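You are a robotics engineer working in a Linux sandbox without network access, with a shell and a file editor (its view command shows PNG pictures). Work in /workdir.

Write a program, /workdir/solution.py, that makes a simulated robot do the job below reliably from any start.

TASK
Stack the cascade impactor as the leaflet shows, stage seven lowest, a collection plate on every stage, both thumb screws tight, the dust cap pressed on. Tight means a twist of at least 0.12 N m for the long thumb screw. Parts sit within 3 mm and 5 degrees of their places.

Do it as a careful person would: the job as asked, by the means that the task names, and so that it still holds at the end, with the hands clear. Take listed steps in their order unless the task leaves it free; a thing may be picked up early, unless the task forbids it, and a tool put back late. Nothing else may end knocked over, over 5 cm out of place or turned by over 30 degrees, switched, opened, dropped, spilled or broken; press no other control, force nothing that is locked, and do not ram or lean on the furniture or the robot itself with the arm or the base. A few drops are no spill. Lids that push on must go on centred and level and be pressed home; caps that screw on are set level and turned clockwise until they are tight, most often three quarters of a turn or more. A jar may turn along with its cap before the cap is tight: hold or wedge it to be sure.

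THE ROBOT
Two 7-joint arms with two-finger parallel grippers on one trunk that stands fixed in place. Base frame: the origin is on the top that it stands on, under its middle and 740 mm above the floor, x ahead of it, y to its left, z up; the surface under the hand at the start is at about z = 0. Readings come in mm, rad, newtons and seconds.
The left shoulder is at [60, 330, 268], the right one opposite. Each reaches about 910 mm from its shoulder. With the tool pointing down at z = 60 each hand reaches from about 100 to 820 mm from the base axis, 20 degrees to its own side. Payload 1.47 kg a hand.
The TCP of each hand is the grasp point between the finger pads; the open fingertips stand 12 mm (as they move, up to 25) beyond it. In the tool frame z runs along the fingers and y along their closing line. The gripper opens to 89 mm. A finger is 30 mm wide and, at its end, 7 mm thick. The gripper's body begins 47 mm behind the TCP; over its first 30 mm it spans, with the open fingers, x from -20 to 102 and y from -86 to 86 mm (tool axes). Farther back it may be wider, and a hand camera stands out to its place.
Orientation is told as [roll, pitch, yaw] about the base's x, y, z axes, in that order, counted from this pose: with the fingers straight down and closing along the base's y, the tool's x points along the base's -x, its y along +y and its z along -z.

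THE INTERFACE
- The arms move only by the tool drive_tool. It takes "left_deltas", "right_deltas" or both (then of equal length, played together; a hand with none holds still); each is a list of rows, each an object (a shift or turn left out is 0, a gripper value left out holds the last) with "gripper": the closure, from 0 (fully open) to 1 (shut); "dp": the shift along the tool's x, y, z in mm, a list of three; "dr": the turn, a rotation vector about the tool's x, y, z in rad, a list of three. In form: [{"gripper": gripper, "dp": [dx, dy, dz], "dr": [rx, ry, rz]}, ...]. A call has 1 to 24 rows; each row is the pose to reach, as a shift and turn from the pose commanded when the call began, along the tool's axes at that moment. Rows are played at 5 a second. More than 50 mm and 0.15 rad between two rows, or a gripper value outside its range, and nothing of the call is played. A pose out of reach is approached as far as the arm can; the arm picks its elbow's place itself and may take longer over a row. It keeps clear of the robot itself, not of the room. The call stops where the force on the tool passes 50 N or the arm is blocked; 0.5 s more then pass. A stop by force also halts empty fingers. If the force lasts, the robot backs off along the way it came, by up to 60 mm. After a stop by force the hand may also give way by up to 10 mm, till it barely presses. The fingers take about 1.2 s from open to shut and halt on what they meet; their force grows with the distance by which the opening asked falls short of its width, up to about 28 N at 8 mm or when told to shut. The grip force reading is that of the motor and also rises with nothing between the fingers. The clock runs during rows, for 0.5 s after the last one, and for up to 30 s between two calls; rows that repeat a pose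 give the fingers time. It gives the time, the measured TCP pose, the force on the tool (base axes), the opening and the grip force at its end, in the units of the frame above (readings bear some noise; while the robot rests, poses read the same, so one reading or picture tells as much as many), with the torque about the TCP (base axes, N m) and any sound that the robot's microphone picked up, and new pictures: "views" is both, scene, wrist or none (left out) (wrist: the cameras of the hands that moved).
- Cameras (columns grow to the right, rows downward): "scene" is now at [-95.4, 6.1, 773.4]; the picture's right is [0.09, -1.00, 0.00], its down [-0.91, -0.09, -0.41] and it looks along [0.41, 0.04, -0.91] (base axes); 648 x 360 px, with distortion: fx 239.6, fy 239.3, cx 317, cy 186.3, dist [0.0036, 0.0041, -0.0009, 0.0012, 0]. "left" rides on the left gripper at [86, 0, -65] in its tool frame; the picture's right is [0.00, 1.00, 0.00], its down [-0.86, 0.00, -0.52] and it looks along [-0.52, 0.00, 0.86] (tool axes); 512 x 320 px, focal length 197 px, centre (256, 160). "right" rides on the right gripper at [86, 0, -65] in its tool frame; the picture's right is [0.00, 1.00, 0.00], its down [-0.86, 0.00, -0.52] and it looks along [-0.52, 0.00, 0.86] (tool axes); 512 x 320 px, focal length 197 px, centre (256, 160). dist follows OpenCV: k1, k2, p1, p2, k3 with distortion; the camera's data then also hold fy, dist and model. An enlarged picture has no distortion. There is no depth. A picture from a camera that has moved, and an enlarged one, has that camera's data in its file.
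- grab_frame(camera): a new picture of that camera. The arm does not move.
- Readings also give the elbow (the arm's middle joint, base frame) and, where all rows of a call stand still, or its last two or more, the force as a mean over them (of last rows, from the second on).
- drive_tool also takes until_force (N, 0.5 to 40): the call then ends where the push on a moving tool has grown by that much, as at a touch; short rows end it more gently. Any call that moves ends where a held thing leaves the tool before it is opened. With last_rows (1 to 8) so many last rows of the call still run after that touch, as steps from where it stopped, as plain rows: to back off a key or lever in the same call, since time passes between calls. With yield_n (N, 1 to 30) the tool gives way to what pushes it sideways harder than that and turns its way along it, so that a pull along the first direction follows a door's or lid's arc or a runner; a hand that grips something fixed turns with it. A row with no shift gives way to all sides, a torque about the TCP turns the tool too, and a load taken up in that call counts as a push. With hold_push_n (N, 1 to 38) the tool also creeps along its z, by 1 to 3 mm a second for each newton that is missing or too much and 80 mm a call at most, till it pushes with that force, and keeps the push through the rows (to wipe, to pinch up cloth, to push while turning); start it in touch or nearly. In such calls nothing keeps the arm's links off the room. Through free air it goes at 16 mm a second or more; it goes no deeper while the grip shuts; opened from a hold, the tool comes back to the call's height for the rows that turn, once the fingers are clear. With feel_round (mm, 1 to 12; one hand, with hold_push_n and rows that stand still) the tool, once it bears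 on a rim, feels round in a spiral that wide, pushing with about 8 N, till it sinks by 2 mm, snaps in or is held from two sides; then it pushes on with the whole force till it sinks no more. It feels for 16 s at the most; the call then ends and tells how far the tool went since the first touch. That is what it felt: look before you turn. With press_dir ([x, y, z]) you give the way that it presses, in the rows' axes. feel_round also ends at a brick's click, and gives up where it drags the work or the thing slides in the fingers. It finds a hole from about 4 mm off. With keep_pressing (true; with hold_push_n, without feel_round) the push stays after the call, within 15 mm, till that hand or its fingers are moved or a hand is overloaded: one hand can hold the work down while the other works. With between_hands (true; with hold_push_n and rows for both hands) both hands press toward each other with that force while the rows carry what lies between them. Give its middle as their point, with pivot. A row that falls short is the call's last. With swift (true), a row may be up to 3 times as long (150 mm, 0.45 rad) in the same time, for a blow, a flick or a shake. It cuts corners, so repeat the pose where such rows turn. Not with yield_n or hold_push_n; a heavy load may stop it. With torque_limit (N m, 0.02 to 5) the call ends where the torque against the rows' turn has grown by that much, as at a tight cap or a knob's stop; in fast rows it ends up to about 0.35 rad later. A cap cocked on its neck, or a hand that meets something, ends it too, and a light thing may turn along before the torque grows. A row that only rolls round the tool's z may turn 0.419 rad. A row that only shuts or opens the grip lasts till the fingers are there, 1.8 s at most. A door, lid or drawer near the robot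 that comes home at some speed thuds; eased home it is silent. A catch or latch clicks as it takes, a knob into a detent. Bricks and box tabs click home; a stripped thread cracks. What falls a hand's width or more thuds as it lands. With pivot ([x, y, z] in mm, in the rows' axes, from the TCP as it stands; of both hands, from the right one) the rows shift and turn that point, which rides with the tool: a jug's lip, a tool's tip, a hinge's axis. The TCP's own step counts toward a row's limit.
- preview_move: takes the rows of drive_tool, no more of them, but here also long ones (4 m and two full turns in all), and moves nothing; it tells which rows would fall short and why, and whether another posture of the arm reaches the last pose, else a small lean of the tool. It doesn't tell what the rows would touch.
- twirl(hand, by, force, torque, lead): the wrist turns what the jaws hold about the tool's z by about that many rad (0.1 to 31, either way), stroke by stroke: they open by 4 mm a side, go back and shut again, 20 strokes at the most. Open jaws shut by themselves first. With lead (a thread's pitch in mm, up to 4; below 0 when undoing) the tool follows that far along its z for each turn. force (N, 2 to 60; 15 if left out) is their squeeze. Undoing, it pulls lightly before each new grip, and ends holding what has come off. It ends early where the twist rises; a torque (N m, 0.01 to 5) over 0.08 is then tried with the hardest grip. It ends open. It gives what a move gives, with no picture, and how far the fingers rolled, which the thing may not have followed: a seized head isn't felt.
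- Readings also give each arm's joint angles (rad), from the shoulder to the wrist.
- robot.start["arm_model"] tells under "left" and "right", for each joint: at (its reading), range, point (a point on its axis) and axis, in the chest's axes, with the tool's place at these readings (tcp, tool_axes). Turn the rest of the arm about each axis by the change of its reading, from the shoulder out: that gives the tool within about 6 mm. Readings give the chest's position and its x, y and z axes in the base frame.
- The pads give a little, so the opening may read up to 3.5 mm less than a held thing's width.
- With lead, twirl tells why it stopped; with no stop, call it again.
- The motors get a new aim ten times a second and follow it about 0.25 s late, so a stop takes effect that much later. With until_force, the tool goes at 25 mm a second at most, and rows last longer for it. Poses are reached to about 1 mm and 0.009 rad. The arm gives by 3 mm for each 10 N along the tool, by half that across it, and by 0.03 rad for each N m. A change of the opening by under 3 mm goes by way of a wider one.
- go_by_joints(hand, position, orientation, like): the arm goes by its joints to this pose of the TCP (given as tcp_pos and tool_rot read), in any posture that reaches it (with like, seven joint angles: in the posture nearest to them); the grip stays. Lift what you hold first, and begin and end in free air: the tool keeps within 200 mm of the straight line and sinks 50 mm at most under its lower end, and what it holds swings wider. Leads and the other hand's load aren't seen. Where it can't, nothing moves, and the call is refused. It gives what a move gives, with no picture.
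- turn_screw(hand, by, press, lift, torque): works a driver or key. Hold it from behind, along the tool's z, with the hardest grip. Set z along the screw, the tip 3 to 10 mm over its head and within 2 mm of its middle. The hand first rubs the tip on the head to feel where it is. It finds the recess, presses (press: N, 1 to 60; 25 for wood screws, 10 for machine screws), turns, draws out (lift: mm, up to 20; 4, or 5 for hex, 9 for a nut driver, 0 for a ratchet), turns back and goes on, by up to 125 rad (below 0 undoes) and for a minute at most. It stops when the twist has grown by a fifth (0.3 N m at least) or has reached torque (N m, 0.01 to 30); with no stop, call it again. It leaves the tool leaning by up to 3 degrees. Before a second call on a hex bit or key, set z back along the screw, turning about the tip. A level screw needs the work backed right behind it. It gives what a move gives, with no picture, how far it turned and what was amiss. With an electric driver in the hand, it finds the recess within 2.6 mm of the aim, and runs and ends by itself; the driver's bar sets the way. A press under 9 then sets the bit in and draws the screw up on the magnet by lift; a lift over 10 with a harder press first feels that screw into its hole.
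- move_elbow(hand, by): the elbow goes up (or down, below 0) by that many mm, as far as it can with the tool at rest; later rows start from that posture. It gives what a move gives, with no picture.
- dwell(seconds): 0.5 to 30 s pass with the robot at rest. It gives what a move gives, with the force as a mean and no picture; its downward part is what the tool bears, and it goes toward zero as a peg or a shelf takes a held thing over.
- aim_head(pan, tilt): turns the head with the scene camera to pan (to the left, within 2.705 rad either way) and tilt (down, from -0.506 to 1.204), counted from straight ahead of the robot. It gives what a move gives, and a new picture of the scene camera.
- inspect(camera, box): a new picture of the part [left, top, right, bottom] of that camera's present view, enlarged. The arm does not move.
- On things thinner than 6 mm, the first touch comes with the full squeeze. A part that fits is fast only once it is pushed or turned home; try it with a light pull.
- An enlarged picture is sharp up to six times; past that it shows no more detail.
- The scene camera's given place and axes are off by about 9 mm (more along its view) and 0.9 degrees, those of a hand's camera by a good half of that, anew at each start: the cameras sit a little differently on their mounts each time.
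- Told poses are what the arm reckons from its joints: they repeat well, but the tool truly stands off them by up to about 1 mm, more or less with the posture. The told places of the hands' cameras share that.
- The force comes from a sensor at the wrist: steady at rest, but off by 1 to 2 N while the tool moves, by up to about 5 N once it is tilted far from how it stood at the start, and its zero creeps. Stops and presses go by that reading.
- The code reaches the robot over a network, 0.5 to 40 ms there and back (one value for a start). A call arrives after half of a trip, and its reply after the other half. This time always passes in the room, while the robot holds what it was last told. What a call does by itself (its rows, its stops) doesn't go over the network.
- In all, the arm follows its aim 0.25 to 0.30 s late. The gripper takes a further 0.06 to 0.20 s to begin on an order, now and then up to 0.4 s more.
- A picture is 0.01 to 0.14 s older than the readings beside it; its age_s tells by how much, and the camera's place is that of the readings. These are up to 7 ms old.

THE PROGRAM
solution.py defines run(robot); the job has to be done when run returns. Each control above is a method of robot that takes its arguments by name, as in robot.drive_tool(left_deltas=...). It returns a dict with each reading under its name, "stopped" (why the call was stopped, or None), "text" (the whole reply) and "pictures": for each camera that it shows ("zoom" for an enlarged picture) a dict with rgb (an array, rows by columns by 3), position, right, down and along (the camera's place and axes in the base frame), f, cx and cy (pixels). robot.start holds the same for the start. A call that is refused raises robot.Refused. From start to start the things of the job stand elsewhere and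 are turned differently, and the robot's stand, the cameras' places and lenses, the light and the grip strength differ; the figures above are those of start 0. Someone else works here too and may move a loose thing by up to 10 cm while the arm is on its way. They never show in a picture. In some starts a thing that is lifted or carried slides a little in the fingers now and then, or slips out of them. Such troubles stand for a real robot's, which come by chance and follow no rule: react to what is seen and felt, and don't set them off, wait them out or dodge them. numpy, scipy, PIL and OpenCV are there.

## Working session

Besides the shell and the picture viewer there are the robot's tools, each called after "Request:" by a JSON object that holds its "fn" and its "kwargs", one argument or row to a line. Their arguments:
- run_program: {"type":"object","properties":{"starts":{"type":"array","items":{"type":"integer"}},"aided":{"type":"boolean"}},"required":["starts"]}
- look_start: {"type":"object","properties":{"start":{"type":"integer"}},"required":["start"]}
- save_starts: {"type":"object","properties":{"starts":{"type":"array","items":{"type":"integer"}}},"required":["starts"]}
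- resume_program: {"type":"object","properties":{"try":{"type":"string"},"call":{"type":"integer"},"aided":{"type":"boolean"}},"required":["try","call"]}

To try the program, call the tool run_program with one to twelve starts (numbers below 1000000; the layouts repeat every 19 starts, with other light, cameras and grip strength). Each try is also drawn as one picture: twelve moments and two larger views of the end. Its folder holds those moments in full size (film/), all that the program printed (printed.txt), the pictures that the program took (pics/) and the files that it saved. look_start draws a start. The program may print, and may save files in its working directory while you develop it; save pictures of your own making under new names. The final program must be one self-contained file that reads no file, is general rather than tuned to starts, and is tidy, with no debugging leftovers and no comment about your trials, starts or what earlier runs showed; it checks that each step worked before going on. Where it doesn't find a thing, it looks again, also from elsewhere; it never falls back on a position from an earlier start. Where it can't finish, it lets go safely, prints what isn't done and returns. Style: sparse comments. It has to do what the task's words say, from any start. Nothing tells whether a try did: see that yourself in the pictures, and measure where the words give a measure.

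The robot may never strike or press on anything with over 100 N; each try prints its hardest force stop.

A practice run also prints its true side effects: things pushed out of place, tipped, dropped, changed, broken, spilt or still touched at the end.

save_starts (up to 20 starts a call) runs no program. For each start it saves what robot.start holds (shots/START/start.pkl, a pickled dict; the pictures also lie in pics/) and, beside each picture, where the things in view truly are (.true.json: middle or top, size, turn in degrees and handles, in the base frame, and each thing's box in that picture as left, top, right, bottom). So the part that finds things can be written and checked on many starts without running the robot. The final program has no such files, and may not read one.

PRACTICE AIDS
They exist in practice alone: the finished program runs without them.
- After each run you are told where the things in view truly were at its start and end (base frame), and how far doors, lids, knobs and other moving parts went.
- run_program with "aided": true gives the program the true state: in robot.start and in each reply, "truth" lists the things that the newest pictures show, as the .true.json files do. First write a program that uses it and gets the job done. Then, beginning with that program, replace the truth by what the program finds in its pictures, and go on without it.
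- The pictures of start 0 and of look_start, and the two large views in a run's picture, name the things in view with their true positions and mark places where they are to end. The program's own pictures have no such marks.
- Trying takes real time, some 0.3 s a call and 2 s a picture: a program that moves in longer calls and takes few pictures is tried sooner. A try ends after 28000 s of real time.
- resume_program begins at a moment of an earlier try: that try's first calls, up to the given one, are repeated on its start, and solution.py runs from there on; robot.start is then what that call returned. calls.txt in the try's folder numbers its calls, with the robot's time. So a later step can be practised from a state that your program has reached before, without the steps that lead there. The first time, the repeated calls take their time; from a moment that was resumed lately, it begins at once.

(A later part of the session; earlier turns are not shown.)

Request:
{"fn": "run_program", "kwargs": {
  "starts": [95,96,97,98,99,100,101,102,103,104,105,106],
  "aided": true
}}

```text
start 95: the program ran to its end; ended at 1196 s after 831 calls; force stops 0; side effects: none; picture: runs/021_start95/film.png
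truly, at the start (base frame, mm): impactor base middle [274.0, 152.0, 38.0], turned -141.0 degrees; backup filter middle [224.0, -42.0, 5.0], turned 58.0 degrees; black jet stage middle [424.0, 207.0, 11.0], turned 10.0 degrees; collection plate middle [45.0, 236.0, 5.0], turned 32.0 degrees; purple jet stage middle [387.0, 61.0, 11.0], turned -44.0 degrees; collection plate middle [138.0, -143.0, 5.0], turned 95.0 degrees; blue jet stage middle [429.0, 472.0, 11.0], turned 144.0 degrees; collection plate middle [254.0, 285.0, 5.0], turned 144.0 degrees; green jet stage middle [350.0, -39.0, 11.0], turned -2.0 degrees; collection plate middle [110.0, 0.0, 5.0], turned -145.0 degrees; yellow jet stage middle [675.0, 303.0, 11.0], turned 86.0 degrees; collection plate middle [95.0, 183.0, 5.0], turned -157.0 degrees; orange jet stage middle [597.0, 479.0, 11.0], turned 103.0 degrees; collection plate middle [63.0, -68.0, 5.0], turned -26.0 degrees; red jet stage middle [598.0, 233.0, 11.0], turned -133.0 degrees; collection plate middle [139.0, 75.0, 5.0], turned -140.0 degrees
truly, at the end (base frame, mm): impactor base middle [274.0, 152.0, 38.0], turned -141.0 degrees; black jet stage middle [272.0, 154.0, 45.0], turned 10.0 degrees; collection plate middle [45.0, 236.0, 5.0], turned 32.0 degrees; purple jet stage middle [272.0, 154.0, 63.0], turned -59.0 degrees; blue jet stage middle [272.0, 154.0, 81.0], turned 83.0 degrees; green jet stage middle [272.0, 154.0, 99.0], turned -62.0 degrees; yellow jet stage middle [272.0, 154.0, 117.0], turned 42.0 degrees; orange jet stage middle [272.0, 154.0, 135.0], turned 43.0 degrees; collection plate middle [112.0, -50.0, 5.0], turned 125.0 degrees; red jet stage middle [598.0, 233.0, 11.0], turned -133.0 degrees; inlet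 cone middle [369.0, 315.0, 31.0], turned 174.0 degrees; clamp yoke middle [305.0, 412.0, 6.0], turned -128.0 degrees; long thumb screw middle [-71.0, -129.0, 86.0], turned -125.0 degrees; long thumb screw middle [-15.0, -169.0, 86.0], turned -125.0 degrees; dust cap middle [276.0, -118.0, 8.0], turned -60.0 degrees; leaflet middle [578.0, -37.0, 133.0], turned -136.0 degrees
survey: the left camera could not be calibrated
plate: the plate could not be brought to its place
plate: the plate could not be brought to its place
plate: the plate could not be brought to its place
plate: the plate could not be brought to its place
plate: the plate could not be brought to its place
plate: the plate could not be brought to its place
Stopped: gave up after six attempts. Not done: plate, red stage, plate, cone, yoke, screw, screw, tightening, tightening, cap, pressing the cap.
cpu 275

start 96: the program ran to its end; ended at 1277 s after 751 calls; force stops 0; side effects: none; picture: runs/021_start96/film.png
truly, at the start (base frame, mm): impactor base middle [196.0, 150.0, 38.0], turned 135.0 degrees; backup filter middle [115.0, 62.0, 5.0], turned -46.0 degrees; black jet stage middle [405.0, 231.0, 11.0], turned 36.0 degrees; collection plate middle [256.0, 263.0, 5.0], turned 74.0 degrees; purple jet stage middle [313.0, 204.0, 11.0], turned -54.0 degrees; collection plate middle [296.0, -104.0, 5.0], turned 46.0 degrees; blue jet stage middle [469.0, 446.0, 11.0], turned 46.0 degrees; collection plate middle [-43.0, 73.0, 5.0], turned 128.0 degrees; green jet stage middle [620.0, 424.0, 11.0], turned -138.0 degrees; collection plate middle [70.0, 120.0, 5.0], turned 13.0 degrees; yellow jet stage middle [327.0, 348.0, 11.0], turned 25.0 degrees; collection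 plate middle [14.0, -224.0, 5.0], turned -68.0 degrees; orange jet stage middle [465.0, 324.0, 11.0], turned -110.0 degrees; collection plate middle [154.0, -37.0, 5.0], turned -71.0 degrees; red jet stage middle [549.0, 379.0, 11.0], turned 69.0 degrees; collection plate middle [538.0, 187.0, 5.0], turned -4.0 degrees
truly, at the end (base frame, mm): impactor base middle [197.0, 154.0, 38.0], turned 133.0 degrees; black jet stage middle [199.0, 156.0, 45.0], turned 64.0 degrees; purple jet stage middle [200.0, 157.0, 63.0], turned -26.0 degrees; blue jet stage middle [200.0, 157.0, 81.0], turned 149.0 degrees; green jet stage middle [200.0, 157.0, 99.0], turned 161.0 degrees; yellow jet stage middle [200.0, 157.0, 117.0], turned -37.0 degrees; orange jet stage middle [200.0, 157.0, 135.0], turned -156.0 degrees; red jet stage middle [200.0, 157.0, 153.0], turned 22.0 degrees; inlet cone middle [200.0, 156.0, 191.0], turned 96.0 degrees; clamp yoke middle [199.0, 156.0, 197.0], turned -48.0 degrees; long thumb screw middle [158.0, 200.0, 143.0], turned 170.0 degrees; long thumb screw middle [239.0, 112.0, 143.0], turned 105.0 degrees; dust cap middle [200.0, 156.0, 219.0], turned 134.0 degrees; leaflet middle [584.0, -74.0, 133.0], turned -133.0 degrees
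cone: the right arm was stopped: stopped (right hand): the arm was blocked (hand on something outside); the commanded pose is now the measured one
cone: the right arm was stopped: stopped (right hand): the arm was blocked (hand on something outside); the commanded pose is now the measured one
tightening: the knob is not where it should be
The impactor is assembled.
cpu 160

start 97: the program ran to its end; ended at 1271 s after 893 calls; force stops 0; side effects: none; picture: runs/021_start97/film.png
truly, at the start (base frame, mm): impactor base middle [367.0, 368.0, 38.0], turned 48.0 degrees; backup filter middle [224.0, 282.0, 5.0], turned 170.0 degrees; black jet stage middle [570.0, 269.0, 11.0], turned -119.0 degrees; purple jet stage middle [341.0, 513.0, 11.0], turned 13.0 degrees; collection plate middle [134.0, 229.0, 5.0], turned -121.0 degrees; blue jet stage middle [378.0, 620.0, 11.0], turned -7.0 degrees; collection plate middle [271.0, 58.0, 5.0], turned -2.0 degrees; green jet stage middle [475.0, 290.0, 11.0], turned -128.0 degrees; collection plate middle [488.0, 202.0, 5.0], turned 42.0 degrees; yellow jet stage middle [577.0, 471.0, 11.0], turned -150.0 degrees; collection plate middle [32.0, -127.0, 5.0], turned 3.0 degrees; orange jet stage middle [622.0, 555.0, 11.0], turned -21.0 degrees; collection plate middle [435.0, 115.0, 5.0], turned 177.0 degrees; red jet stage middle [733.0, 387.0, 11.0], turned -37.0 degrees; collection plate middle [113.0, -147.0, 5.0], turned -61.0 degrees; inlet cone middle [514.0, 533.0, 31.0], turned -136.0 degrees
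truly, at the end (base frame, mm): impactor base middle [366.0, 368.0, 38.0], turned 48.0 degrees; black jet stage middle [368.0, 367.0, 45.0], turned -107.0 degrees; purple jet stage middle [367.0, 368.0, 63.0], turned -16.0 degrees; blue jet stage middle [368.0, 368.0, 81.0], turned -67.0 degrees; green jet stage middle [368.0, 368.0, 99.0], turned -53.0 degrees; yellow jet stage middle [368.0, 368.0, 117.0], turned -119.0 degrees; orange jet stage middle [368.0, 369.0, 135.0], turned -22.0 degrees; red jet stage middle [368.0, 368.0, 153.0], turned -22.0 degrees; inlet cone middle [368.0, 368.0, 191.0], turned -152.0 degrees; clamp yoke middle [368.0, 367.0, 197.0], turned 48.0 degrees; long thumb screw middle [328.0, 322.0, 143.0], turned -20.0 degrees; long thumb screw middle [408.0, 411.0, 143.0], turned -50.0 degrees; dust cap middle [368.0, 368.0, 219.0], turned -93.0 degrees; leaflet middle [578.0, 41.0, 133.0], turned -136.0 degrees; screw stand middle [63.0, 149.0, 30.0], turned -6.0 degrees
screw: the screw is nowhere to be seen
screw: the screw is nowhere to be seen
The impactor is assembled.
cpu 160

start 98: the program ran to its end; ended at 2133 s after 1278 calls; force stops 0; side effects: none; picture: runs/021_start98/film.png
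truly, at the start (base frame, mm): impactor base middle [169.0, 130.0, 38.0], turned -122.0 degrees; backup filter middle [376.0, 50.0, 5.0], turned -76.0 degrees; black jet stage middle [305.0, 385.0, 11.0], turned 84.0 degrees; collection plate middle [254.0, -18.0, 5.0], turned 106.0 degrees; purple jet stage middle [179.0, 424.0, 11.0], turned 111.0 degrees; collection plate middle [240.0, -167.0, 5.0], turned 171.0 degrees; collection plate middle [353.0, -44.0, 5.0], turned -120.0 degrees; green jet stage middle [365.0, 248.0, 11.0], turned -149.0 degrees; collection plate middle [295.0, 77.0, 5.0], turned 74.0 degrees; yellow jet stage middle [182.0, 298.0, 11.0], turned 130.0 degrees; collection plate middle [117.0, -62.0, 5.0], turned 9.0 degrees; orange jet stage middle [334.0, 514.0, 11.0], turned 100.0 degrees; collection plate middle [230.0, -108.0, 5.0], turned -88.0 degrees; red jet stage middle [279.0, 310.0, 11.0], turned -90.0 degrees; collection plate middle [420.0, -176.0, 5.0], turned 94.0 degrees; inlet cone middle [375.0, 129.0, 31.0], turned -153.0 degrees
truly, at the end (base frame, mm): impactor base middle [168.0, 130.0, 38.0], turned -122.0 degrees; black jet stage middle [166.0, 131.0, 45.0], turned -39.0 degrees; purple jet stage middle [166.0, 131.0, 63.0], turned 4.0 degrees; blue jet stage middle [166.0, 131.0, 81.0], turned 119.0 degrees; green jet stage middle [167.0, 131.0, 99.0], turned -149.0 degrees; yellow jet stage middle [166.0, 130.0, 117.0], turned 100.0 degrees; orange jet stage middle [166.0, 130.0, 135.0], turned -35.0 degrees; red jet stage middle [165.0, 130.0, 153.0], turned -90.0 degrees; inlet cone middle [165.0, 130.0, 191.0], turned -153.0 degrees; clamp yoke middle [166.0, 131.0, 197.0], turned -122.0 degrees;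 long thumb screw middle [162.0, -267.0, 86.0], turned -116.0 degrees; long thumb screw middle [198.0, 182.0, 143.0], turned 142.0 degrees; dust cap middle [395.0, -330.0, 8.0], turned 71.0 degrees; screw stand middle [193.0, -282.0, 30.0], turned -26.0 degrees; leaflet middle [610.0, 192.0, 133.0], turned -93.0 degrees
plate: the plate has slipped out
screw: the screw has slipped out
screw: the screw could not be taken up
screw: the screw could not be taken up
screw: the screw could not be taken up
screw: the screw could not be taken up
screw: the screw could not be taken up
screw: the screw could not be taken up
Stopped: gave up after six attempts. Not done: screw, tightening, tightening, cap, pressing the cap.
cpu 738

start 99: the program ran to its end; ended at 674 s after 467 calls; force stops 0; side effects: none; picture: runs/021_start99/film.png
truly, at the start (base frame, mm): impactor base middle [260.0, 164.0, 38.0], turned -130.0 degrees; backup filter middle [124.0, -14.0, 5.0], turned -28.0 degrees; black jet stage middle [401.0, 248.0, 11.0], turned 133.0 degrees; collection plate middle [195.0, -81.0, 5.0], turned 147.0 degrees; purple jet stage middle [349.0, 413.0, 11.0], turned -138.0 degrees; collection plate middle [233.0, -156.0, 5.0], turned 33.0 degrees; blue jet stage middle [267.0, 349.0, 11.0], turned -28.0 degrees; collection plate middle [285.0, -95.0, 5.0], turned -43.0 degrees; green jet stage middle [204.0, 285.0, 11.0], turned -132.0 degrees; collection plate middle [441.0, 190.0, 5.0], turned 157.0 degrees; yellow jet stage middle [567.0, 165.0, 11.0], turned -66.0 degrees; collection plate middle [114.0, 237.0, 5.0], turned -11.0 degrees; orange jet stage middle [443.0, 347.0, 11.0], turned 134.0 degrees; collection plate middle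 [121.0, -121.0, 5.0], turned -43.0 degrees; red jet stage middle [621.0, 386.0, 11.0], turned -5.0 degrees; collection plate middle [35.0, 177.0, 5.0], turned -84.0 degrees
truly, at the end (base frame, mm): impactor base middle [260.0, 164.0, 38.0], turned -130.0 degrees; black jet stage middle [258.0, 165.0, 45.0], turned 89.0 degrees; purple jet stage middle [258.0, 165.0, 63.0], turned 132.0 degrees; blue jet stage middle [258.0, 165.0, 81.0], turned -43.0 degrees; green jet stage middle [258.0, 165.0, 99.0], turned -87.0 degrees; yellow jet stage middle [258.0, 165.0, 117.0], turned 130.0 degrees; collection plate middle [136.0, 58.0, 5.0], turned -162.0 degrees; orange jet stage middle [258.0, 165.0, 135.0], turned 89.0 degrees; red jet stage middle [257.0, 165.0, 153.0], turned -50.0 degrees; inlet cone middle [370.0, -6.0, 31.0], turned -142.0 degrees; clamp yoke middle [349.0, 118.0, 6.0], turned -135.0 degrees; long thumb screw middle [-23.0, -182.0, 86.0], turned -107.0 degrees; long thumb screw middle [42.0, -203.0, 86.0], turned -107.0 degrees; dust cap middle [268.0, 11.0, 8.0], turned -11.0 degrees; leaflet middle [570.0, -53.0, 133.0], turned -135.0 degrees
plate: the way down with the plate was cut short
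plate: the way down with the plate was cut short
plate: the way down with the plate was cut short
plate: the way down with the plate was cut short
plate: the way down with the plate was cut short
plate: the way down with the plate was cut short
Stopped: gave up after six attempts. Not done: plate, cone, yoke, screw, screw, tightening, tightening, cap, pressing the cap.
cpu 125

start 100: the program ran to its end; ended at 1018 s after 702 calls; force stops 0; side effects: none; picture: runs/021_start100/film.png
truly, at the start (base frame, mm): impactor base middle [202.0, -53.0, 38.0], turned -93.0 degrees; backup filter middle [380.0, -108.0, 5.0], turned -163.0 degrees; black jet stage middle [295.0, 215.0, 11.0], turned 28.0 degrees; collection plate middle [94.0, -209.0, 5.0], turned 149.0 degrees; purple jet stage middle [196.0, 253.0, 11.0], turned -74.0 degrees; blue jet stage middle [171.0, 390.0, 11.0], turned 21.0 degrees; collection plate middle [358.0, -351.0, 5.0], turned -127.0 degrees; green jet stage middle [418.0, 103.0, 11.0], turned 90.0 degrees; collection plate middle [212.0, -252.0, 5.0], turned -108.0 degrees; yellow jet stage middle [91.0, 147.0, 11.0], turned -155.0 degrees; collection plate middle [58.0, -122.0, 5.0], turned -96.0 degrees; orange jet stage middle [384.0, 280.0, 11.0], turned 87.0 degrees; collection plate middle [254.0, -394.0, 5.0], turned 167.0 degrees; red jet stage middle [225.0, 100.0, 11.0], turned -80.0 degrees; collection plate middle [190.0, -331.0, 5.0], turned 3.0 degrees; inlet cone middle [503.0, 130.0, 31.0], turned 43.0 degrees
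truly, at the end (base frame, mm): impactor base middle [202.0, -53.0, 38.0], turned -93.0 degrees; black jet stage middle [200.0, -53.0, 45.0], turned 13.0 degrees; purple jet stage middle [200.0, -53.0, 63.0], turned -30.0 degrees; blue jet stage middle [200.0, -53.0, 81.0], turned -39.0 degrees; green jet stage middle [200.0, -52.0, 99.0], turned 1.0 degrees; yellow jet stage middle [200.0, -52.0, 117.0], turned -156.0 degrees; orange jet stage middle [200.0, -53.0, 135.0], turned 27.0 degrees; red jet stage middle [200.0, -53.0, 153.0], turned -50.0 degrees; inlet cone middle [199.0, -53.0, 191.0], turned 28.0 degrees; clamp yoke middle [200.0, -53.0, 197.0], turned 87.0 degrees; long thumb screw middle [109.0, 78.0, 8.0], turned -95.0 degrees; long thumb screw middle [203.0, 7.0, 143.0], turned -66.0 degrees; dust cap middle [301.0, -276.0, 8.0], turned 88.0 degrees; leaflet middle [560.0, -158.0, 133.0], turned -86.0 degrees; screw stand middle [108.0, -438.0, 30.0], turned 13.0 degrees
screw: the screw sits badly in the fingers
screw: the screw sits badly in the fingers
screw: the screw sits badly in the fingers
screw: the screw sits badly in the fingers
screw: the screw sits badly in the fingers
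screw: the screw sits badly in the fingers
Stopped: gave up after six attempts. Not done: screw, tightening, tightening, cap, pressing the cap.
cpu 168

start 101: the program ran to its end; ended at 1040 s after 761 calls; force stops 0; side effects: none; picture: runs/021_start101/film.png
truly, at the start (base frame, mm): impactor base middle [338.0, -305.0, 38.0], turned -51.0 degrees; backup filter middle [677.0, -371.0, 5.0], turned -177.0 degrees; black jet stage middle [199.0, -87.0, 11.0], turned -45.0 degrees; collection plate middle [426.0, -72.0, 5.0], turned -39.0 degrees; purple jet stage middle [200.0, -187.0, 11.0], turned 53.0 degrees; collection plate middle [480.0, -391.0, 5.0], turned 148.0 degrees; blue jet stage middle [185.0, 74.0, 11.0], turned -20.0 degrees; collection plate middle [463.0, -470.0, 5.0], turned 116.0 degrees; green jet stage middle [371.0, -124.0, 11.0], turned -153.0 degrees; collection plate middle [250.0, -472.0, 5.0], turned -98.0 degrees; yellow jet stage middle [0.0, -144.0, 11.0], turned 117.0 degrees; collection plate middle [556.0, -353.0, 5.0], turned -66.0 degrees; orange jet stage middle [106.0, -34.0, 11.0], turned -106.0 degrees; collection plate middle [672.0, -492.0, 5.0], turned 19.0 degrees; red jet stage middle [198.0, -376.0, 11.0], turned -88.0 degrees; collection plate middle [340.0, -514.0, 5.0], turned 172.0 degrees
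truly, at the end (base frame, mm): impactor base middle [338.0, -305.0, 38.0], turned -51.0 degrees; black jet stage middle [336.0, -307.0, 45.0], turned -93.0 degrees; collection plate middle [426.0, -72.0, 5.0], turned -39.0 degrees; purple jet stage middle [336.0, -307.0, 63.0], turned -52.0 degrees; collection plate middle [336.0, -307.0, 59.0], turned -152.0 degrees; blue jet stage middle [336.0, -307.0, 81.0], turned -109.0 degrees; green jet stage middle [335.0, -307.0, 99.0], turned 73.0 degrees; yellow jet stage middle [335.0, -307.0, 117.0], turned 13.0 degrees; collection plate middle [335.0, -307.0, 131.0], turned -171.0 degrees; orange jet stage middle [112.0, -50.0, 11.0], turned -103.0 degrees; collection plate middle [672.0, -492.0, 5.0], turned 19.0 degrees; red jet stage middle [198.0, -376.0, 11.0], turned -88.0 degrees; inlet cone middle [281.0, 33.0, 31.0], turned 2.0 degrees; clamp yoke middle [485.0, -215.0, 6.0], turned 90.0 degrees; long thumb screw middle [548.0, -668.0, 86.0], turned -31.0 degrees; leaflet middle [641.0, -63.0, 133.0], turned -49.0 degrees
survey: the left camera could not be calibrated
survey: the right camera could not be calibrated
orange stage: the orange stage could not be brought to its place
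orange stage: the orange stage could not be brought to its place
orange stage: the orange stage could not be brought to its place
orange stage: the orange stage could not be brought to its place
orange stage: the orange stage could not be brought to its place
orange stage: the orange stage could not be brought to its place
Stopped: gave up after six attempts. Not done: orange stage, plate, red stage, plate, cone, yoke, screw, screw, tightening, tightening, cap, pressing the cap.
cpu 179

start 102: the program ran to its end; ended at 1085 s after 710 calls; force stops 0; side effects: none; picture: runs/021_start102/film.png
truly, at the start (base frame, mm): impactor base middle [313.0, 238.0, 38.0], turned -135.0 degrees; backup filter middle [216.0, 323.0, 5.0], turned -38.0 degrees; black jet stage middle [281.0, 403.0, 11.0], turned -147.0 degrees; collection plate middle [172.0, 132.0, 5.0], turned -57.0 degrees; purple jet stage middle [451.0, 118.0, 11.0], turned -19.0 degrees; collection plate middle [289.0, 56.0, 5.0], turned 121.0 degrees; blue jet stage middle [480.0, 504.0, 11.0], turned -129.0 degrees; collection plate middle [254.0, -37.0, 5.0], turned -158.0 degrees; green jet stage middle [688.0, 463.0, 11.0], turned -39.0 degrees; collection plate middle [57.0, 173.0, 5.0], turned 108.0 degrees; yellow jet stage middle [592.0, 344.0, 11.0], turned -1.0 degrees; collection plate middle [100.0, -158.0, 5.0], turned 57.0 degrees; orange jet stage middle [570.0, 461.0, 11.0], turned 46.0 degrees; collection plate middle [-7.0, 208.0, 5.0], turned -40.0 degrees; red jet stage middle [491.0, 296.0, 11.0], turned -104.0 degrees; collection plate middle [529.0, 188.0, 5.0], turned -37.0 degrees
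truly, at the end (base frame, mm): impactor base middle [313.0, 238.0, 38.0], turned -135.0 degrees; black jet stage middle [312.0, 239.0, 45.0], turned -163.0 degrees; purple jet stage middle [312.0, 239.0, 63.0], turned -64.0 degrees; blue jet stage middle [313.0, 239.0, 81.0], turned -144.0 degrees; green jet stage middle [313.0, 239.0, 99.0], turned -69.0 degrees; yellow jet stage middle [313.0, 239.0, 117.0], turned -16.0 degrees; orange jet stage middle [313.0, 239.0, 135.0], turned 16.0 degrees; red jet stage middle [313.0, 239.0, 153.0], turned -74.0 degrees; inlet cone middle [313.0, 239.0, 191.0], turned 18.0 degrees; clamp yoke middle [312.0, 239.0, 197.0], turned -135.0 degrees; long thumb screw middle [354.0, 282.0, 143.0], turned -77.0 degrees; long thumb screw middle [269.0, 197.0, 143.0], turned -93.0 degrees; dust cap middle [313.0, 239.0, 219.0], turned -43.0 degrees; leaflet middle [522.0, -115.0, 133.0], turned -123.0 degrees; screw stand middle [153.0, 29.0, 30.0], turned -51.0 degrees
The impactor is assembled.
cpu 125

start 103: the program ran to its end; ended at 828 s after 542 calls; force stops 0; side effects: none; picture: runs/021_start103/film.png
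truly, at the start (base frame, mm): impactor base middle [175.0, 354.0, 38.0], turned 89.0 degrees; backup filter middle [178.0, 173.0, 5.0], turned 145.0 degrees; black jet stage middle [362.0, 683.0, 11.0], turned -96.0 degrees; collection plate middle [80.0, -61.0, 5.0], turned -153.0 degrees; purple jet stage middle [247.0, 530.0, 11.0], turned 108.0 degrees; collection plate middle [164.0, -23.0, 5.0], turned -27.0 degrees; blue jet stage middle [112.0, 650.0, 11.0], turned -129.0 degrees; collection plate middle [299.0, -126.0, 5.0], turned -120.0 degrees; green jet stage middle [360.0, 183.0, 11.0], turned 178.0 degrees; collection plate middle [77.0, -205.0, 5.0], turned 124.0 degrees; yellow jet stage middle [76.0, 543.0, 11.0], turned -60.0 degrees; collection plate middle [286.0, 6.0, 5.0], turned -54.0 degrees; orange jet stage middle [221.0, 676.0, 11.0], turned -78.0 degrees; collection plate middle [67.0, 183.0, 5.0], turned -170.0 degrees; red jet stage middle [252.0, 155.0, 11.0], turned 175.0 degrees; collection plate middle [355.0, 55.0, 5.0], turned 25.0 degrees
truly, at the end (base frame, mm): impactor base middle [175.0, 354.0, 38.0], turned 89.0 degrees; black jet stage middle [378.0, 532.0, 49.0], turned -170.0 degrees; collection plate middle [80.0, -61.0, 5.0], turned -153.0 degrees; purple jet stage middle [247.0, 530.0, 11.0], turned 108.0 degrees; collection plate middle [164.0, -23.0, 5.0], turned -27.0 degrees; blue jet stage middle [112.0, 650.0, 11.0], turned -129.0 degrees; collection plate middle [299.0, -126.0, 5.0], turned -120.0 degrees; green jet stage middle [360.0, 183.0, 11.0], turned 178.0 degrees; collection plate middle [77.0, -205.0, 5.0], turned 124.0 degrees; yellow jet stage middle [76.0, 543.0, 11.0], turned -60.0 degrees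; collection plate middle [286.0, 6.0, 5.0], turned -54.0 degrees; orange jet stage middle [221.0, 676.0, 11.0], turned -78.0 degrees; collection plate middle [67.0, 183.0, 5.0], turned -170.0 degrees; red jet stage middle [252.0, 155.0, 11.0], turned 175.0 degrees; collection plate middle [355.0, 55.0, 5.0], turned 25.0 degrees; inlet cone middle [368.0, 543.0, 31.0], turned 23.0 degrees
black stage: the black stage could not be brought to its place
black stage: no hand gets there
black stage: the black stage could not be brought to its place
black stage: the black stage could not be brought to its place
black stage: the black stage could not be brought to its place
black stage: no free spot for the black stage
Stopped: gave up after six attempts. Not done: black stage, plate, purple stage, plate, blue stage, plate, green stage, plate, yellow stage, plate, orange stage, plate, red stage, plate, cone, yoke, screw, screw, tightening, tightening, cap, pressing the cap.
cpu 225

start 104: the program ran to its end; ended at 2131 s after 1276 calls; force stops 0; side effects: none; picture: runs/021_start104/film.png
truly, at the start (base frame, mm): impactor base middle [226.0, 129.0, 38.0], turned -95.0 degrees; backup filter middle [297.0, -75.0, 5.0], turned 56.0 degrees; black jet stage middle [120.0, 120.0, 11.0], turned -95.0 degrees; collection plate middle [226.0, -105.0, 5.0], turned -67.0 degrees; purple jet stage middle [111.0, -23.0, 11.0], turned -124.0 degrees; collection plate middle [330.0, -222.0, 5.0], turned 99.0 degrees; blue jet stage middle [495.0, 323.0, 11.0], turned -95.0 degrees; collection plate middle [332.0, -313.0, 5.0], turned 179.0 degrees; green jet stage middle [385.0, 163.0, 11.0], turned 54.0 degrees; collection plate middle [297.0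, -150.0, 5.0], turned -99.0 degrees; yellow jet stage middle [315.0, 271.0, 11.0], turned -85.0 degrees; collection plate middle [128.0, -127.0, 5.0], turned 91.0 degrees; orange jet stage middle [307.0, 552.0, 11.0], turned 143.0 degrees; collection plate middle [161.0, -358.0, 5.0], turned 65.0 degrees; collection plate middle [391.0, 22.0, 5.0], turned 29.0 degrees; inlet cone middle [307.0, 373.0, 31.0], turned -49.0 degrees
truly, at the end (base frame, mm): impactor base middle [226.0, 129.0, 38.0], turned -94.0 degrees; black jet stage middle [223.0, 129.0, 45.0], turned 175.0 degrees; purple jet stage middle [222.0, 129.0, 63.0], turned -33.0 degrees; blue jet stage middle [222.0, 129.0, 81.0], turned 130.0 degrees; green jet stage middle [221.0, 129.0, 99.0], turned 9.0 degrees; yellow jet stage middle [221.0, 130.0, 117.0], turned -102.0 degrees; orange jet stage middle [220.0, 130.0, 135.0], turned 51.0 degrees; red jet stage middle [220.0, 130.0, 153.0], turned 25.0 degrees; inlet cone middle [220.0, 130.0, 191.0], turned -111.0 degrees; clamp yoke middle [220.0, 130.0, 197.0], turned -98.0 degrees; long thumb screw middle [70.0, -229.0, 86.0], turned -83.0 degrees; long thumb screw middle [228.0, 189.0, 143.0], turned -146.0 degrees; dust cap middle [400.0, 79.0, 8.0], turned 76.0 degrees; leaflet middle [575.0, 53.0, 133.0], turned -99.0 degrees
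yoke: no free spot for the yoke
screw: the screw could not be taken up
screw: the screw could not be taken up
screw: the screw could not be taken up
screw: the screw could not be taken up
screw: the screw could not be taken up
screw: the screw could not be taken up
Stopped: gave up after six attempts. Not done: screw, tightening, tightening, cap, pressing the cap.
cpu 756

start 105: the program ran to its end; ended at 1130 s after 742 calls; force stops 0; side effects: none; picture: runs/021_start105/film.png
truly, at the start (base frame, mm): impactor base middle [290.0, 271.0, 38.0], turned -108.0 degrees; backup filter middle [345.0, 87.0, 5.0], turned -26.0 degrees; black jet stage middle [688.0, 429.0, 11.0], turned -114.0 degrees; collection plate middle [505.0, 137.0, 5.0], turned 110.0 degrees; purple jet stage middle [325.0, 468.0, 11.0], turned -123.0 degrees; collection plate middle [289.0, 33.0, 5.0], turned -83.0 degrees; blue jet stage middle [518.0, 605.0, 11.0], turned -46.0 degrees; collection plate middle [-138.0, 59.0, 5.0], turned 5.0 degrees; green jet stage middle [550.0, 214.0, 11.0], turned 8.0 degrees; collection plate middle [245.0, 107.0, 5.0], turned 58.0 degrees; yellow jet stage middle [441.0, 524.0, 11.0], turned -35.0 degrees; collection plate middle [403.0, 45.0, 5.0], turned -83.0 degrees; orange jet stage middle [425.0, 377.0, 11.0], turned -76.0 degrees; collection plate middle [44.0, 132.0, 5.0], turned 126.0 degrees; red jet stage middle [525.0, 328.0, 11.0], turned 66.0 degrees; collection plate middle [291.0, -87.0, 5.0], turned -134.0 degrees
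truly, at the end (base frame, mm): impactor base middle [290.0, 271.0, 38.0], turned -108.0 degrees; black jet stage middle [289.0, 272.0, 45.0], turned -84.0 degrees; purple jet stage middle [289.0, 271.0, 63.0], turned -138.0 degrees; blue jet stage middle [289.0, 271.0, 81.0], turned -91.0 degrees; green jet stage middle [289.0, 270.0, 99.0], turned -21.0 degrees; yellow jet stage middle [289.0, 270.0, 117.0], turned -79.0 degrees; orange jet stage middle [289.0, 270.0, 135.0], turned -120.0 degrees; red jet stage middle [289.0, 270.0, 153.0], turned 52.0 degrees; inlet cone middle [289.0, 270.0, 191.0], turned 7.0 degrees; clamp yoke middle [288.0, 271.0, 197.0], turned -108.0 degrees; long thumb screw middle [270.0, 215.0, 143.0], turned -85.0 degrees; long thumb screw middle [306.0, 329.0, 143.0], turned -72.0 degrees; dust cap middle [289.0, 270.0, 220.0], turned 174.0 degrees; leaflet middle [527.0, -92.0, 133.0], turned -128.0 degrees
survey: the left camera could not be calibrated
survey: the right camera could not be calibrated
survey: the right camera could not be calibrated
screw: the screw has slipped out
The impactor is assembled.
cpu 160

start 106: the program ran to its end; ended at 1007 s after 646 calls; force stops 0; side effects: none; picture: runs/021_start106/film.png
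truly, at the start (base frame, mm): impactor base middle [322.0, 229.0, 38.0], turned -142.0 degrees; backup filter middle [134.0, 264.0, 5.0], turned 131.0 degrees; black jet stage middle [466.0, 532.0, 11.0], turned 74.0 degrees; collection plate middle [85.0, 149.0, 5.0], turned -168.0 degrees; purple jet stage middle [447.0, 420.0, 11.0], turned 39.0 degrees; collection plate middle [243.0, 297.0, 5.0], turned -28.0 degrees; blue jet stage middle [606.0, 255.0, 11.0], turned 163.0 degrees; collection plate middle [286.0, 56.0, 5.0], turned -122.0 degrees; green jet stage middle [474.0, 314.0, 11.0], turned -24.0 degrees; collection plate middle [356.0, -36.0, 5.0], turned -77.0 degrees; yellow jet stage middle [275.0, 391.0, 11.0], turned -127.0 degrees; collection plate middle [390.0, 36.0, 5.0], turned -94.0 degrees; orange jet stage middle [598.0, 491.0, 11.0], turned 7.0 degrees; collection plate middle [-48.0, 103.0, 5.0], turned -128.0 degrees; red jet stage middle [471.0, 121.0, 11.0], turned 117.0 degrees; collection plate middle [218.0, 100.0, 5.0], turned 22.0 degrees
truly, at the end (base frame, mm): impactor base middle [322.0, 229.0, 38.0], turned -142.0 degrees; black jet stage middle [321.0, 231.0, 45.0], turned 29.0 degrees; purple jet stage middle [322.0, 231.0, 63.0], turned -11.0 degrees; blue jet stage middle [322.0, 231.0, 81.0], turned 148.0 degrees; green jet stage middle [322.0, 230.0, 99.0], turned -69.0 degrees; yellow jet stage middle [322.0, 230.0, 117.0], turned -156.0 degrees; orange jet stage middle [322.0, 230.0, 135.0], turned -23.0 degrees; red jet stage middle [322.0, 230.0, 153.0], turned 102.0 degrees; inlet cone middle [322.0, 231.0, 191.0], turned 50.0 degrees; clamp yoke middle [321.0, 231.0, 197.0], turned -142.0 degrees;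 long thumb screw middle [368.0, 268.0, 143.0], turned -115.0 degrees; long thumb screw middle [274.0, 194.0, 143.0], turned -98.0 degrees; dust cap middle [322.0, 231.0, 219.0], turned -160.0 degrees; leaflet middle [558.0, -93.0, 133.0], turned -143.0 degrees
The impactor is assembled.
cpu 119
```

```bash
cd /workdir; cat tmp/plan.txt; ls runs/021_start95 | head -50 | tr '\n' ' '; wc -l runs/021_start*/debug.txt; grep -n "TROUBLE" runs/021_start95/debug.txt | head -3
```

```text
0 52s 75 blocked 0 pla:r(lean-0.2):r pla:l(lean-0.2):l(lean-0.2) pla:l(lean-0.2):l(lean-0.2)
1 54s 82 blocked 0 pla:l1.2 pla:r1.4(lean-0.4):r(lean-0.2) yok:l1.7(lean-0.4):l
2 59s 56 blocked 0 pla:l1.6 cap:l1.7
3 144s 82 blocked 0 bla:l>1.3 pur:l(lean-0.4):r blu:l(lean-0.4):r
4 188s 72 blocked 0 pla:r1.8 blu:l1.6 yok:r1.8 scr:l1.3
5 186s 80 blocked 0 blu:l1.2(lean-0.4):r pla:r1.6
6 172s 55 blocked 0 pur:l>1.6 ora:r(lean-0.4):r(lean-0.2) red:r(lean-0.4):r
7 134s 76 blocked 1 yok:l1.3(lean-0.4):l cap:l2.5(lean0.7):l(lean-0.2)
8 117s 63 blocked 0 fil:r>1.8 bla:l>4.8 pla:r>2.0 pur:l>4.8 pla:l>5.0 blu:l>4.7 pla:l>4.9 gre:l>4.7 pla:l>2.1 yel:l1.3>2.0 pla:l>1.8 ora:l>1.6 pla:l>1.5 red:l>1.3 pla:l(lean-0.4):l>1.3 yok:l>1.8
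9 135s 83 blocked 0 pur:l(lean-0.2):l red:l(lean-0.2):l pla:l1.7(lean-0.2):l yok:r1.7(lean-0.4):r scr:l1.7
10 100s 75 blocked 0 pla:r>1.2 pla:l1.5 cap:l(lean-0.2):l
11 99s 76 blocked 0 fil:r1.3(lean-0.4):r yok:l2.1(lean-0.2):l cap:r>1.4
12 85s 68 blocked 1 pur:l1.5 pla:r(lean-0.4):l
14 64s 58 blocked 0 fil:r>1.6 bla:l:r>1.3 pla:r>1.5 pur:r>1.2 pla:r>1.4 pla:r>1.3 ora:r1.8
15 85s 68 blocked 0 fil !!no hand gets a blu:l1.8(lean-0.4):l pla:r(lean-0.4):l
16 71s 84 blocked 0 pla:r1.2(lean-0.4):l
17 88s 81 blocked 1 bla:l>4.6 blu:l>4.5 pla:r>1.3 yel:l1.3(lean-0.4):r pla:r>1.5 ora:l>1.5 pla:r1.4>1.7 red:l1.5>1.2 pla:l>1.3 yok:l>1.3 cap:l1.2
18 65s 64 blocked 0 bla:l:r1.2 pla:l1.3:r
calls.txt debug.txt film film.png pics printed.txt solution.py state108.pkl state137.pkl state159.pkl state186.pkl state210.pkl state252.pkl state273.pkl state296.pkl state318.pkl state364.pkl state387.pkl state60.pkl state83.pkl views.pkl    213 runs/021_start100/debug.txt
   222 runs/021_start101/debug.txt
   201 runs/021_start102/debug.txt
   186 runs/021_start103/debug.txt
   255 runs/021_start104/debug.txt
   206 runs/021_start105/debug.txt
   195 runs/021_start106/debug.txt
   215 runs/021_start95/debug.txt
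   429 runs/021_start96/debug.txt
   218 runs/021_start97/debug.txt
   259 runs/021_start98/debug.txt
   143 runs/021_start99/debug.txt
  2742 total
2:34 TROUBLE survey the left camera could not be calibrated
124:450 TROUBLE plate the plate could not be brought to its place
142:524 TROUBLE plate the plate could not be brought to its place
```

```bash
cd /workdir && grep -h "calib" runs/021_start*/debug.txt | cut -c1-260
```

```text
51 calib left green stage 6 [ 5.11 -2.38 -8.18] [5.89 2.2  1.66] [417.63 103.04  22.01] [ 1.79 -0.43  0.02 -2.14 -0.07  0.16 -3.34  1.92  0.14  0.66 -0.58  0.06  0.09 -0.62 -0.18  0.39  0.75 -0.14]
72 calib right red stage 6 [1.83 3.83 0.66] [3.22 2.58 0.93] [224.79 100.15  21.97] [-1.5   0.68 -0.16  1.67 -1.48 -0.   -0.13 -1.16  0.36 -0.1   2.61  0.39  3.39  0.22 -0.4  -1.13 -0.12 -0.5 ]
39 calib left black stage 6 [ 8.86 -4.58  3.46] [-9.43  0.22 -3.11] [199.05 -87.24  22.03] [ 0.33 -1.68 -0.47 -0.86  1.27 -0.2   0.49  0.9   0.36 -0.33 -0.18 -0.26 -1.16  0.25  0.75  7.06 -0.92  0.15]
39 TROUBLE survey the left camera could not be calibrated
59 calib left yellow stage 6 [ 8.97 -5.09  3.44] [-10.17   0.5   -3.4 ] [   0.26 -144.49   22.03] [ 0.21 -1.54 -0.46  0.05  1.41  0.26  0.36  0.2  -0.02 -0.82 -0.42  0.09 -0.73  1.02  0.01  0.85 -0.61  0.28]
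63 calib right green stage 0 [0. 0. 0.] [0. 0. 0.] [ 388.15 -136.85   22.  ] []
63 TROUBLE survey the right camera could not be calibrated
84 calib right blue stage 6 [-2.69 -2.21  5.75] [ 3.13 -7.   -4.1 ] [184.5   73.22  22.01] [-0.42 -0.32 -0.09  0.55 -0.05  0.1   0.07 -0.63  0.23 -0.59  1.14  0.31  0.28  1.26 -0.11  0.06 -0.88 -0.28]
52 calib left red stage 6 [ 1.41 -2.54  1.73] [-7.85 -0.8  -1.15] [490.65 295.81  22.01] [-0.24 -1.32  0.14  0.    0.49 -0.08  1.04  1.57 -0.03 -1.99 -0.33  0.34 -0.58  0.04 -0.25  2.14 -0.23 -0.18]
69 calib right purple stage 6 [-0.42 -0.59 -9.88] [ 9.94 -9.9  -8.84] [450.88 118.4   21.98] [ 0.9  -0.35  0.19  0.39  0.73 -0.1  -0.04 -0.7   0.01 -0.83 -0.98 -0.29 -1.09  1.41  0.28  0.42  0.19 -0.03]
40 calib left orange stage 6 [ 1.24 -0.14  2.68] [-9.93  1.41 -1.43] [221.69 675.86  22.  ] [-0.73  0.03 -0.4   1.17 -2.   -0.08 -0.25 -0.01 -0.14 -1.    0.8   0.09  1.64  0.11  0.08 -0.06  0.15  0.3 ]
59 calib right red stage 6 [  6.28   4.19 -12.17] [-4.88  2.11  0.11] [252.35 154.8   21.98] [ 1.77  1.38  0.07 -1.36 -0.97 -0.48 -0.49 -0.37  0.32  0.61  0.18 -0.17 -0.49 -0.51  0.18  0.33  0.62 -0.11]
34 calib left green stage 6 [ 5.61 -8.06 -2.36] [7.74 6.66 2.36] [384.86 163.41  22.01] [-0.56  2.58 -0.17  0.03  0.19  0.4   1.64 -3.98 -0.17  0.81  0.53  0.25 -0.39  0.04 -0.27 -0.85 -0.91 -0.01]
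52 calib right black stage 6 [ 1.1   6.34 -0.59] [ 9.08 -5.68 -5.57] [119.82 119.35  21.99] [ 0.54 -0.35 -0.54 -1.18  0.34 -0.59 -0.01  1.86  0.31  0.18 -0.73  0.31 -0.64 -0.89  0.22  0.89  0.42  0.32]
51 calib left orange stage 6 [ 8.63 -2.74  1.2 ] [-4.15 -0.03 -2.16] [424.72 376.62  22.02] [ 1.64 -0.02  0.5  -0.42  3.72 -0.56  0.06 -0.27  0.18  0.44 -8.28 -0.8  -2.27  0.23  0.41 -0.    0.08  0.36]
51 TROUBLE survey the left camera could not be calibrated
69 calib left yellow stage 6 [ 8.32 -1.89  1.58] [-1.17  1.04 -2.11] [440.95 523.69  22.02] [ 0.4  -0.65  0.22 -0.49  1.28  0.47  0.55  0.55 -0.07 -0.2  -0.88  0.03 -2.63  0.13 -0.36  1.09 -0.2  -0.52]
75 calib right plate 2 [ 0.02 -1.47 15.39] [-6.26 -2.1  -1.33] [285.96  32.67  10.02] [-0.02  0.07 -0.07  0.02 -0.07  0.07]
75 TROUBLE survey the right camera could not be calibrated
91 calib right plate 6 [ 1.57  2.55 16.1 ] [-0.16  0.91 -2.49] [291.24 -86.63   9.99] [-0.82 -9.19 -0.26  1.3   0.63  0.2  -0.27  0.04  0.35 -0.4   0.29 -0.97  1.86  3.91 -0.01 -0.44 -1.44  0.27]
91 TROUBLE survey the right camera could not be calibrated
113 calib right plate 6 [ 1.31  2.11 15.63] [-3.27  1.66  1.46] [ 43.15 132.37  10.01] [ 1.55 -1.08  0.67 -1.73  0.86  0.23 -0.33  1.97  0.29  0.26 -1.57 -0.3  -0.61 -0.2  -0.25  0.76  0.25 -0.36]
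32 calib left purple stage 6 [ 5.88 -0.17 -5.45] [7.96 8.52 1.15] [447.11 420.56  21.99] [-0.97 -1.3  -0.19  0.09  0.4   0.23  0.19  0.65 -0.53 -0.09  0.64  0.01  0.53  0.26  0.14  0.06 -2.32  0.15]
45 calib right red stage 6 [-0.25  5.8  -8.61] [-7.47  0.41  0.08] [470.7  120.59  21.98] [ 0.8  -0.4   0.35  0.91 -0.04  0.1  -3.21 -0.18  0.01 -0.78 -1.11 -0.22  0.41  1.18 -0.35 -0.11  0.71 -0.18]
34 calib left black stage 6 [  0.54   0.74 -13.28] [-7.12  1.35  1.55] [423.89 205.79  21.97] [-0.39  1.74  0.15 -0.02  0.73  0.13  1.4  -7.89 -0.39  2.28  0.15  0.19 -0.43  0.23 -0.55 -3.2  -1.52  0.19]
34 TROUBLE survey the left camera could not be calibrated
46 calib left blue stage 6 [  0.05   1.53 -13.21] [-3.24  3.46  3.56] [429.78 471.49  21.98] [-0.   -0.35 -0.15 -0.51 -0.15  0.27 -1.34  3.03  0.08  1.08 -0.12  0.18  1.53 -0.66 -0.52 -0.33  0.21 -0.01]
60 calib right green stage 6 [ 0.29 -4.04  5.14] [3.02 2.35 0.34] [349.75 -39.29  22.02] [ 0.79 -0.43  0.24 -0.69  0.33  0.29 -0.19 -0.46  0.24  0.08  0.47  0.21 -0.46  1.42 -0.49  0.54 -1.15 -0.54]
29 calib left black stage 6 [-1.36 -1.76 -2.67] [ 6.77 -4.01 -0.8 ] [405.83 229.89  22.01] [ 3.7   0.31  0.27 -1.73 -0.54 -0.1  -0.82  0.42  0.33  0.45 -0.42 -0.49 -0.32 -1.2  -0.05  0.47  2.95  0.1 ]
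45 calib right purple stage 6 [ 1.76  0.77 -4.71] [2.72 6.24 3.71] [312.98 204.33  22.  ] [-0.55  0.16  0.06  1.25  0.01 -0.37  0.01 -0.09  0.26 -0.14 -0.35 -0.64  0.58 -0.13  0.13 -0.89  0.43  0.79]
35 calib left green stage 6 [-4.73  1.03  2.52] [-0.73 -4.77 -1.3 ] [474.01 290.42  21.99] [-4.53  1.42 -0.98  0.76 -2.45  0.09  1.57 -0.4  -0.15 -0.77  1.54  0.76  0.11 -0.38  0.09  0.02  0.   -0.16]
51 calib right plate 6 [ 4.9 -1.4 11.6] [-5.6   1.87 -0.01] [270.42  58.31  10.03] [-0.24  0.18 -0.18 -0.61 -0.82  0.13  0.57  1.12  0.23 -0.23  0.44 -0.03 -0.26 -1.78 -0.22  1.14  0.18  0.02]
34 calib left orange stage 6 [-0.12  5.18  4.04] [-13.7    7.58   5.08] [334.65 513.71  22.  ] [-0.07 -0.09 -0.11  0.12 -1.01  0.02 -0.11  0.06 -0.02 -0.98  0.68  0.33  0.22  0.11 -0.41  0.65  0.08  0.08]
49 calib right green stage 6 [ 4.45 -3.36 -8.32] [-1.17 -0.88 -2.57] [364.3  248.29  22.01] [ 0.06  0.48  0.01  0.45  0.33  0.04  1.25 -0.52  0.7  -0.51 -1.26  0.45 -1.46  0.06 -0.61  0.04  0.46 -0.68]
34 calib left orange stage 6 [-0.17  2.08  5.16] [2.28 3.22 1.61] [443.14 347.16  22.  ] [-0.38 -0.38  0.34 -0.21  0.14 -0.26  0.04  0.29  0.41  0.25  0.57  0.11  0.33 -0.02 -0.18 -0.03 -0.62 -0.26]
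49 calib right cap 6 [-4.91  0.5  14.91] [-2.4  -5.15 -2.21] [267.31  11.64  15.41] [-0.17 -1.39  0.25  0.05  1.21  0.04  1.16  0.1   0.03 -1.11  0.09 -0.19 -0.72  0.78  0.45  0.91 -1.2   0.  ]
```

```bash
cd /workdir && sed -n 100,126p runs/021_start95/debug.txt | cut -c1-250; echo ------; grep -n TROUBLE runs/021_start101/debug.txt | head -3; awk 'NR>=100 && NR<=128' runs/021_start101/debug.txt | cut -c1-250
```

```text
364 STATE
370 seen orange stage left [599.38 479.14   0.  ] ('orange stage', array([597.22, 478.33,   0.27]), 0.61) cost 0.31 [-0.29  0.58  0.02  1.87 -0.02  0.7   0.  ]
375 grip True 56.0 27.4 [0.  0.1 0.5] [0.7  0.5  0.09]
378 load [-0.75  0.   25.2 ] [-0.07 -0.26 24.4 ] 0.49 [-0.07 -0.26 24.4 ] 0.0 0.49
379 locate [272.78 154.   124.  ] [-0.08 -0.19 -0.08] 0.0 0.43
384    * drive_tool left stopped in row 14 (left hand): the force on the tool changed by as much as was asked; the commanded pose now lies on the row's line, as far along as the tool got
384 placed orange stage gap 0.58 [-0.1  0.4  0.8] [-0.2  -0.11  0.58] drift [0.42 0.17]
387 locate [272.7  153.81 123.92] [-0.19 -0.29  0.29] 0.0 0.55
387 STATE
392 seen plate left [ 63.62 -66.98   0.  ] ('plate', array([ 63.06, -68.46,   0.76]), 0.46) cost 1.11 [ 1.83  0.26 -0.28  2.34  0.18  0.75  0.1 ]
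397 grip True 39.3 27.4 [-0.3  0.4  0.6] [-0.07 -0.14 -0.38]
402 load [ 8.68  0.   28.03] [ 8.81 -0.16 27.58] 0.46 [ 9.46 -0.15 26.85] 0.01 0.5
407    * drive_tool left stopped in row 8 (left hand): the force on the tool changed by as much as was asked; the commanded pose now lies on the row's line, as far along as the tool got
407 aside [100. -62.   0.] 0.52
413 seen plate left [100. -62.   0.] ('plate', array([ 99.5 , -62.43,   0.69]), 0.47) cost 0.74 [ 1.47  0.23 -0.05  2.39  0.2   0.7   0.48]
418 grip True 39.3 27.1 [-0.4  0.   0.7] [-0.2   0.23 -0.08]
423 load [ 9.21  0.   28.22] [ 9.36 -0.14 27.47] 0.45 [ 9.81 -0.13 26.9 ] 0.01 0.47
427    * drive_tool left stopped in row 8 (left hand): the force on the tool changed by as much as was asked; the commanded pose now lies on the row's line, as far along as the tool got
427 aside [100. -62.   0.] 0.73
433 seen plate left [100. -62.   0.] ('plate', array([100.03, -62.08,   0.79]), 0.5) cost 0.74 [ 1.47  0.23 -0.05  2.39  0.2   0.7   0.48]
438 grip True 39.3 28.2 [0.  0.1 0.9] [0.1  0.45 0.02]
443 load [ 9.06  0.   28.37] [ 9.43 -0.15 27.53] 0.47 [ 9.89 -0.16 26.99] 0.01 0.51
448    * drive_tool left stopped in row 9 (left hand): the force on the tool changed by as much as was asked; the commanded pose now lies on the row's line, as far along as the tool got
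448 aside [100. -62.   0.] 0.75
450 TROUBLE plate the plate could not be brought to its place
454 review [272.28 153.64   0.  ] [275.31 149.55   0.  ] 0.68 0.73 0.27
455 on top None
------
2:39 TROUBLE survey the left camera could not be calibrated
8:63 TROUBLE survey the right camera could not be calibrated
131:438 TROUBLE orange stage the orange stage could not be brought to its place
336 seen yellow stage right [208. -86.   0.] ('yellow stage', array([207.79, -85.91,   0.1 ]), 0.59) cost 0.78 [ 1.03 -0.12 -0.01  2.9  -0.    0.36 -1.85]
341 grip True 55.6 24.6 [-0.4 -0.2  0.9] [-0.14 -0.28  0.09]
344 load [-0.01  0.   25.2 ] [-0.29 -0.02 24.43] 0.43 [-0.55 -0.   24.59] -0.01 0.44
345 locate [ 335.12 -306.76  106.  ] [0.02 0.18 0.16] 0.0 0.38
349    * drive_tool right stopped in row 14 (right hand): the force on the tool changed by as much as was asked; the commanded pose now lies on the row's line, as far along as the tool got
349 placed yellow stage gap 0.31 [-0.8 -0.3  0.3] [ 0.06 -0.44  0.31] drift [-0.1   0.29]
352 locate [ 335.14 -306.58  106.16] [-0.25 -0.29  0.  ] 0.0 0.54
352 STATE
356 seen plate right [ 554.86 -353.16    0.  ] ('plate', array([ 555.47, -353.28,    0.19]), 0.57) cost 0.31 [-0.03  0.41 -0.02  2.14  0.01  0.59 -0.05]
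361 grip True 39.3 24.0 [-0.3 -0.5  0.1] [ 0.31 -0.01  0.01]
364 load [-0.26  0.   27.5 ] [-0.58 -0.   27.46] 0.44 [-0.5 -0.  27.4] 0.0 0.44
365 locate [ 334.9  -306.87  124.  ] [-0.05 -0.06  0.13] 0.0 0.57
369    * drive_tool right stopped in row 10 (right hand): the force on the tool changed by as much as was asked; the commanded pose now lies on the row's line, as far along as the tool got
369 placed plate gap 0.02 [-0.3  0.1  0.3] [0.07 0.13 0.02] drift [-0.4  -0.06]
372 locate [ 334.84 -306.93  126.13] [-0.07 -0.93  0.8 ] 0.0 0.48
372 STATE
376 seen orange stage right [105.65 -33.76   0.  ] ('orange stage', array([106.23, -33.81,   0.38]), 0.49) cost 1.03 [ 1.7  -0.04 -0.46  2.79  0.77  0.56  0.81]
381 grip True 55.9 24.5 [-0.4 -0.3 -0.1] [-0.08 -0.18  0.43]
385 load [10.26  0.   27.04] [10.34 -0.03 26.14] 0.35 [10.69 -0.06 26.  ] -0.01 0.39
398    * drive_tool right stopped in row 7 (right hand): the force on the tool changed by as much as was asked; the commanded pose now lies on the row's line, as far along as the tool got
398 aside [112. -50.   0.] 0.49
403 seen orange stage right [112. -50.   0.] ('orange stage', array([111.67, -49.25,   0.32]), 0.55) cost 0.86 [ 1.42 -0.1  -0.09  2.85  0.41  0.48  0.95]
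408 grip True 55.6 24.1 [-0.2 -0.1  0.2] [-0.4  -0.55  0.24]
411 load [ 9.38  0.   26.14] [ 9.95 -0.05 25.47] 0.45 [ 9.8  -0.05 25.57] -0.0 0.45
420    * drive_tool right stopped in row 9 (right hand): the force on the tool changed by as much as was asked; the commanded pose now lies on the row's line, as far along as the tool got
420 aside [112. -50.   0.] 0.54
424 seen orange stage right [112. -50.   0.] ('orange stage', array([111.31, -49.64,   0.09]), 0.56) cost 0.86 [ 1.42 -0.1  -0.09  2.85  0.41  0.48  0.95]
429 grip True 55.6 24.6 [ 0.   0.2 -0.2] [-0.06  0.14  0.64]
432 load [ 9.13  0.   26.6 ] [ 9.4  -0.04 25.74] 0.44 [ 9.31 -0.04 25.82] -0.0 0.45
```

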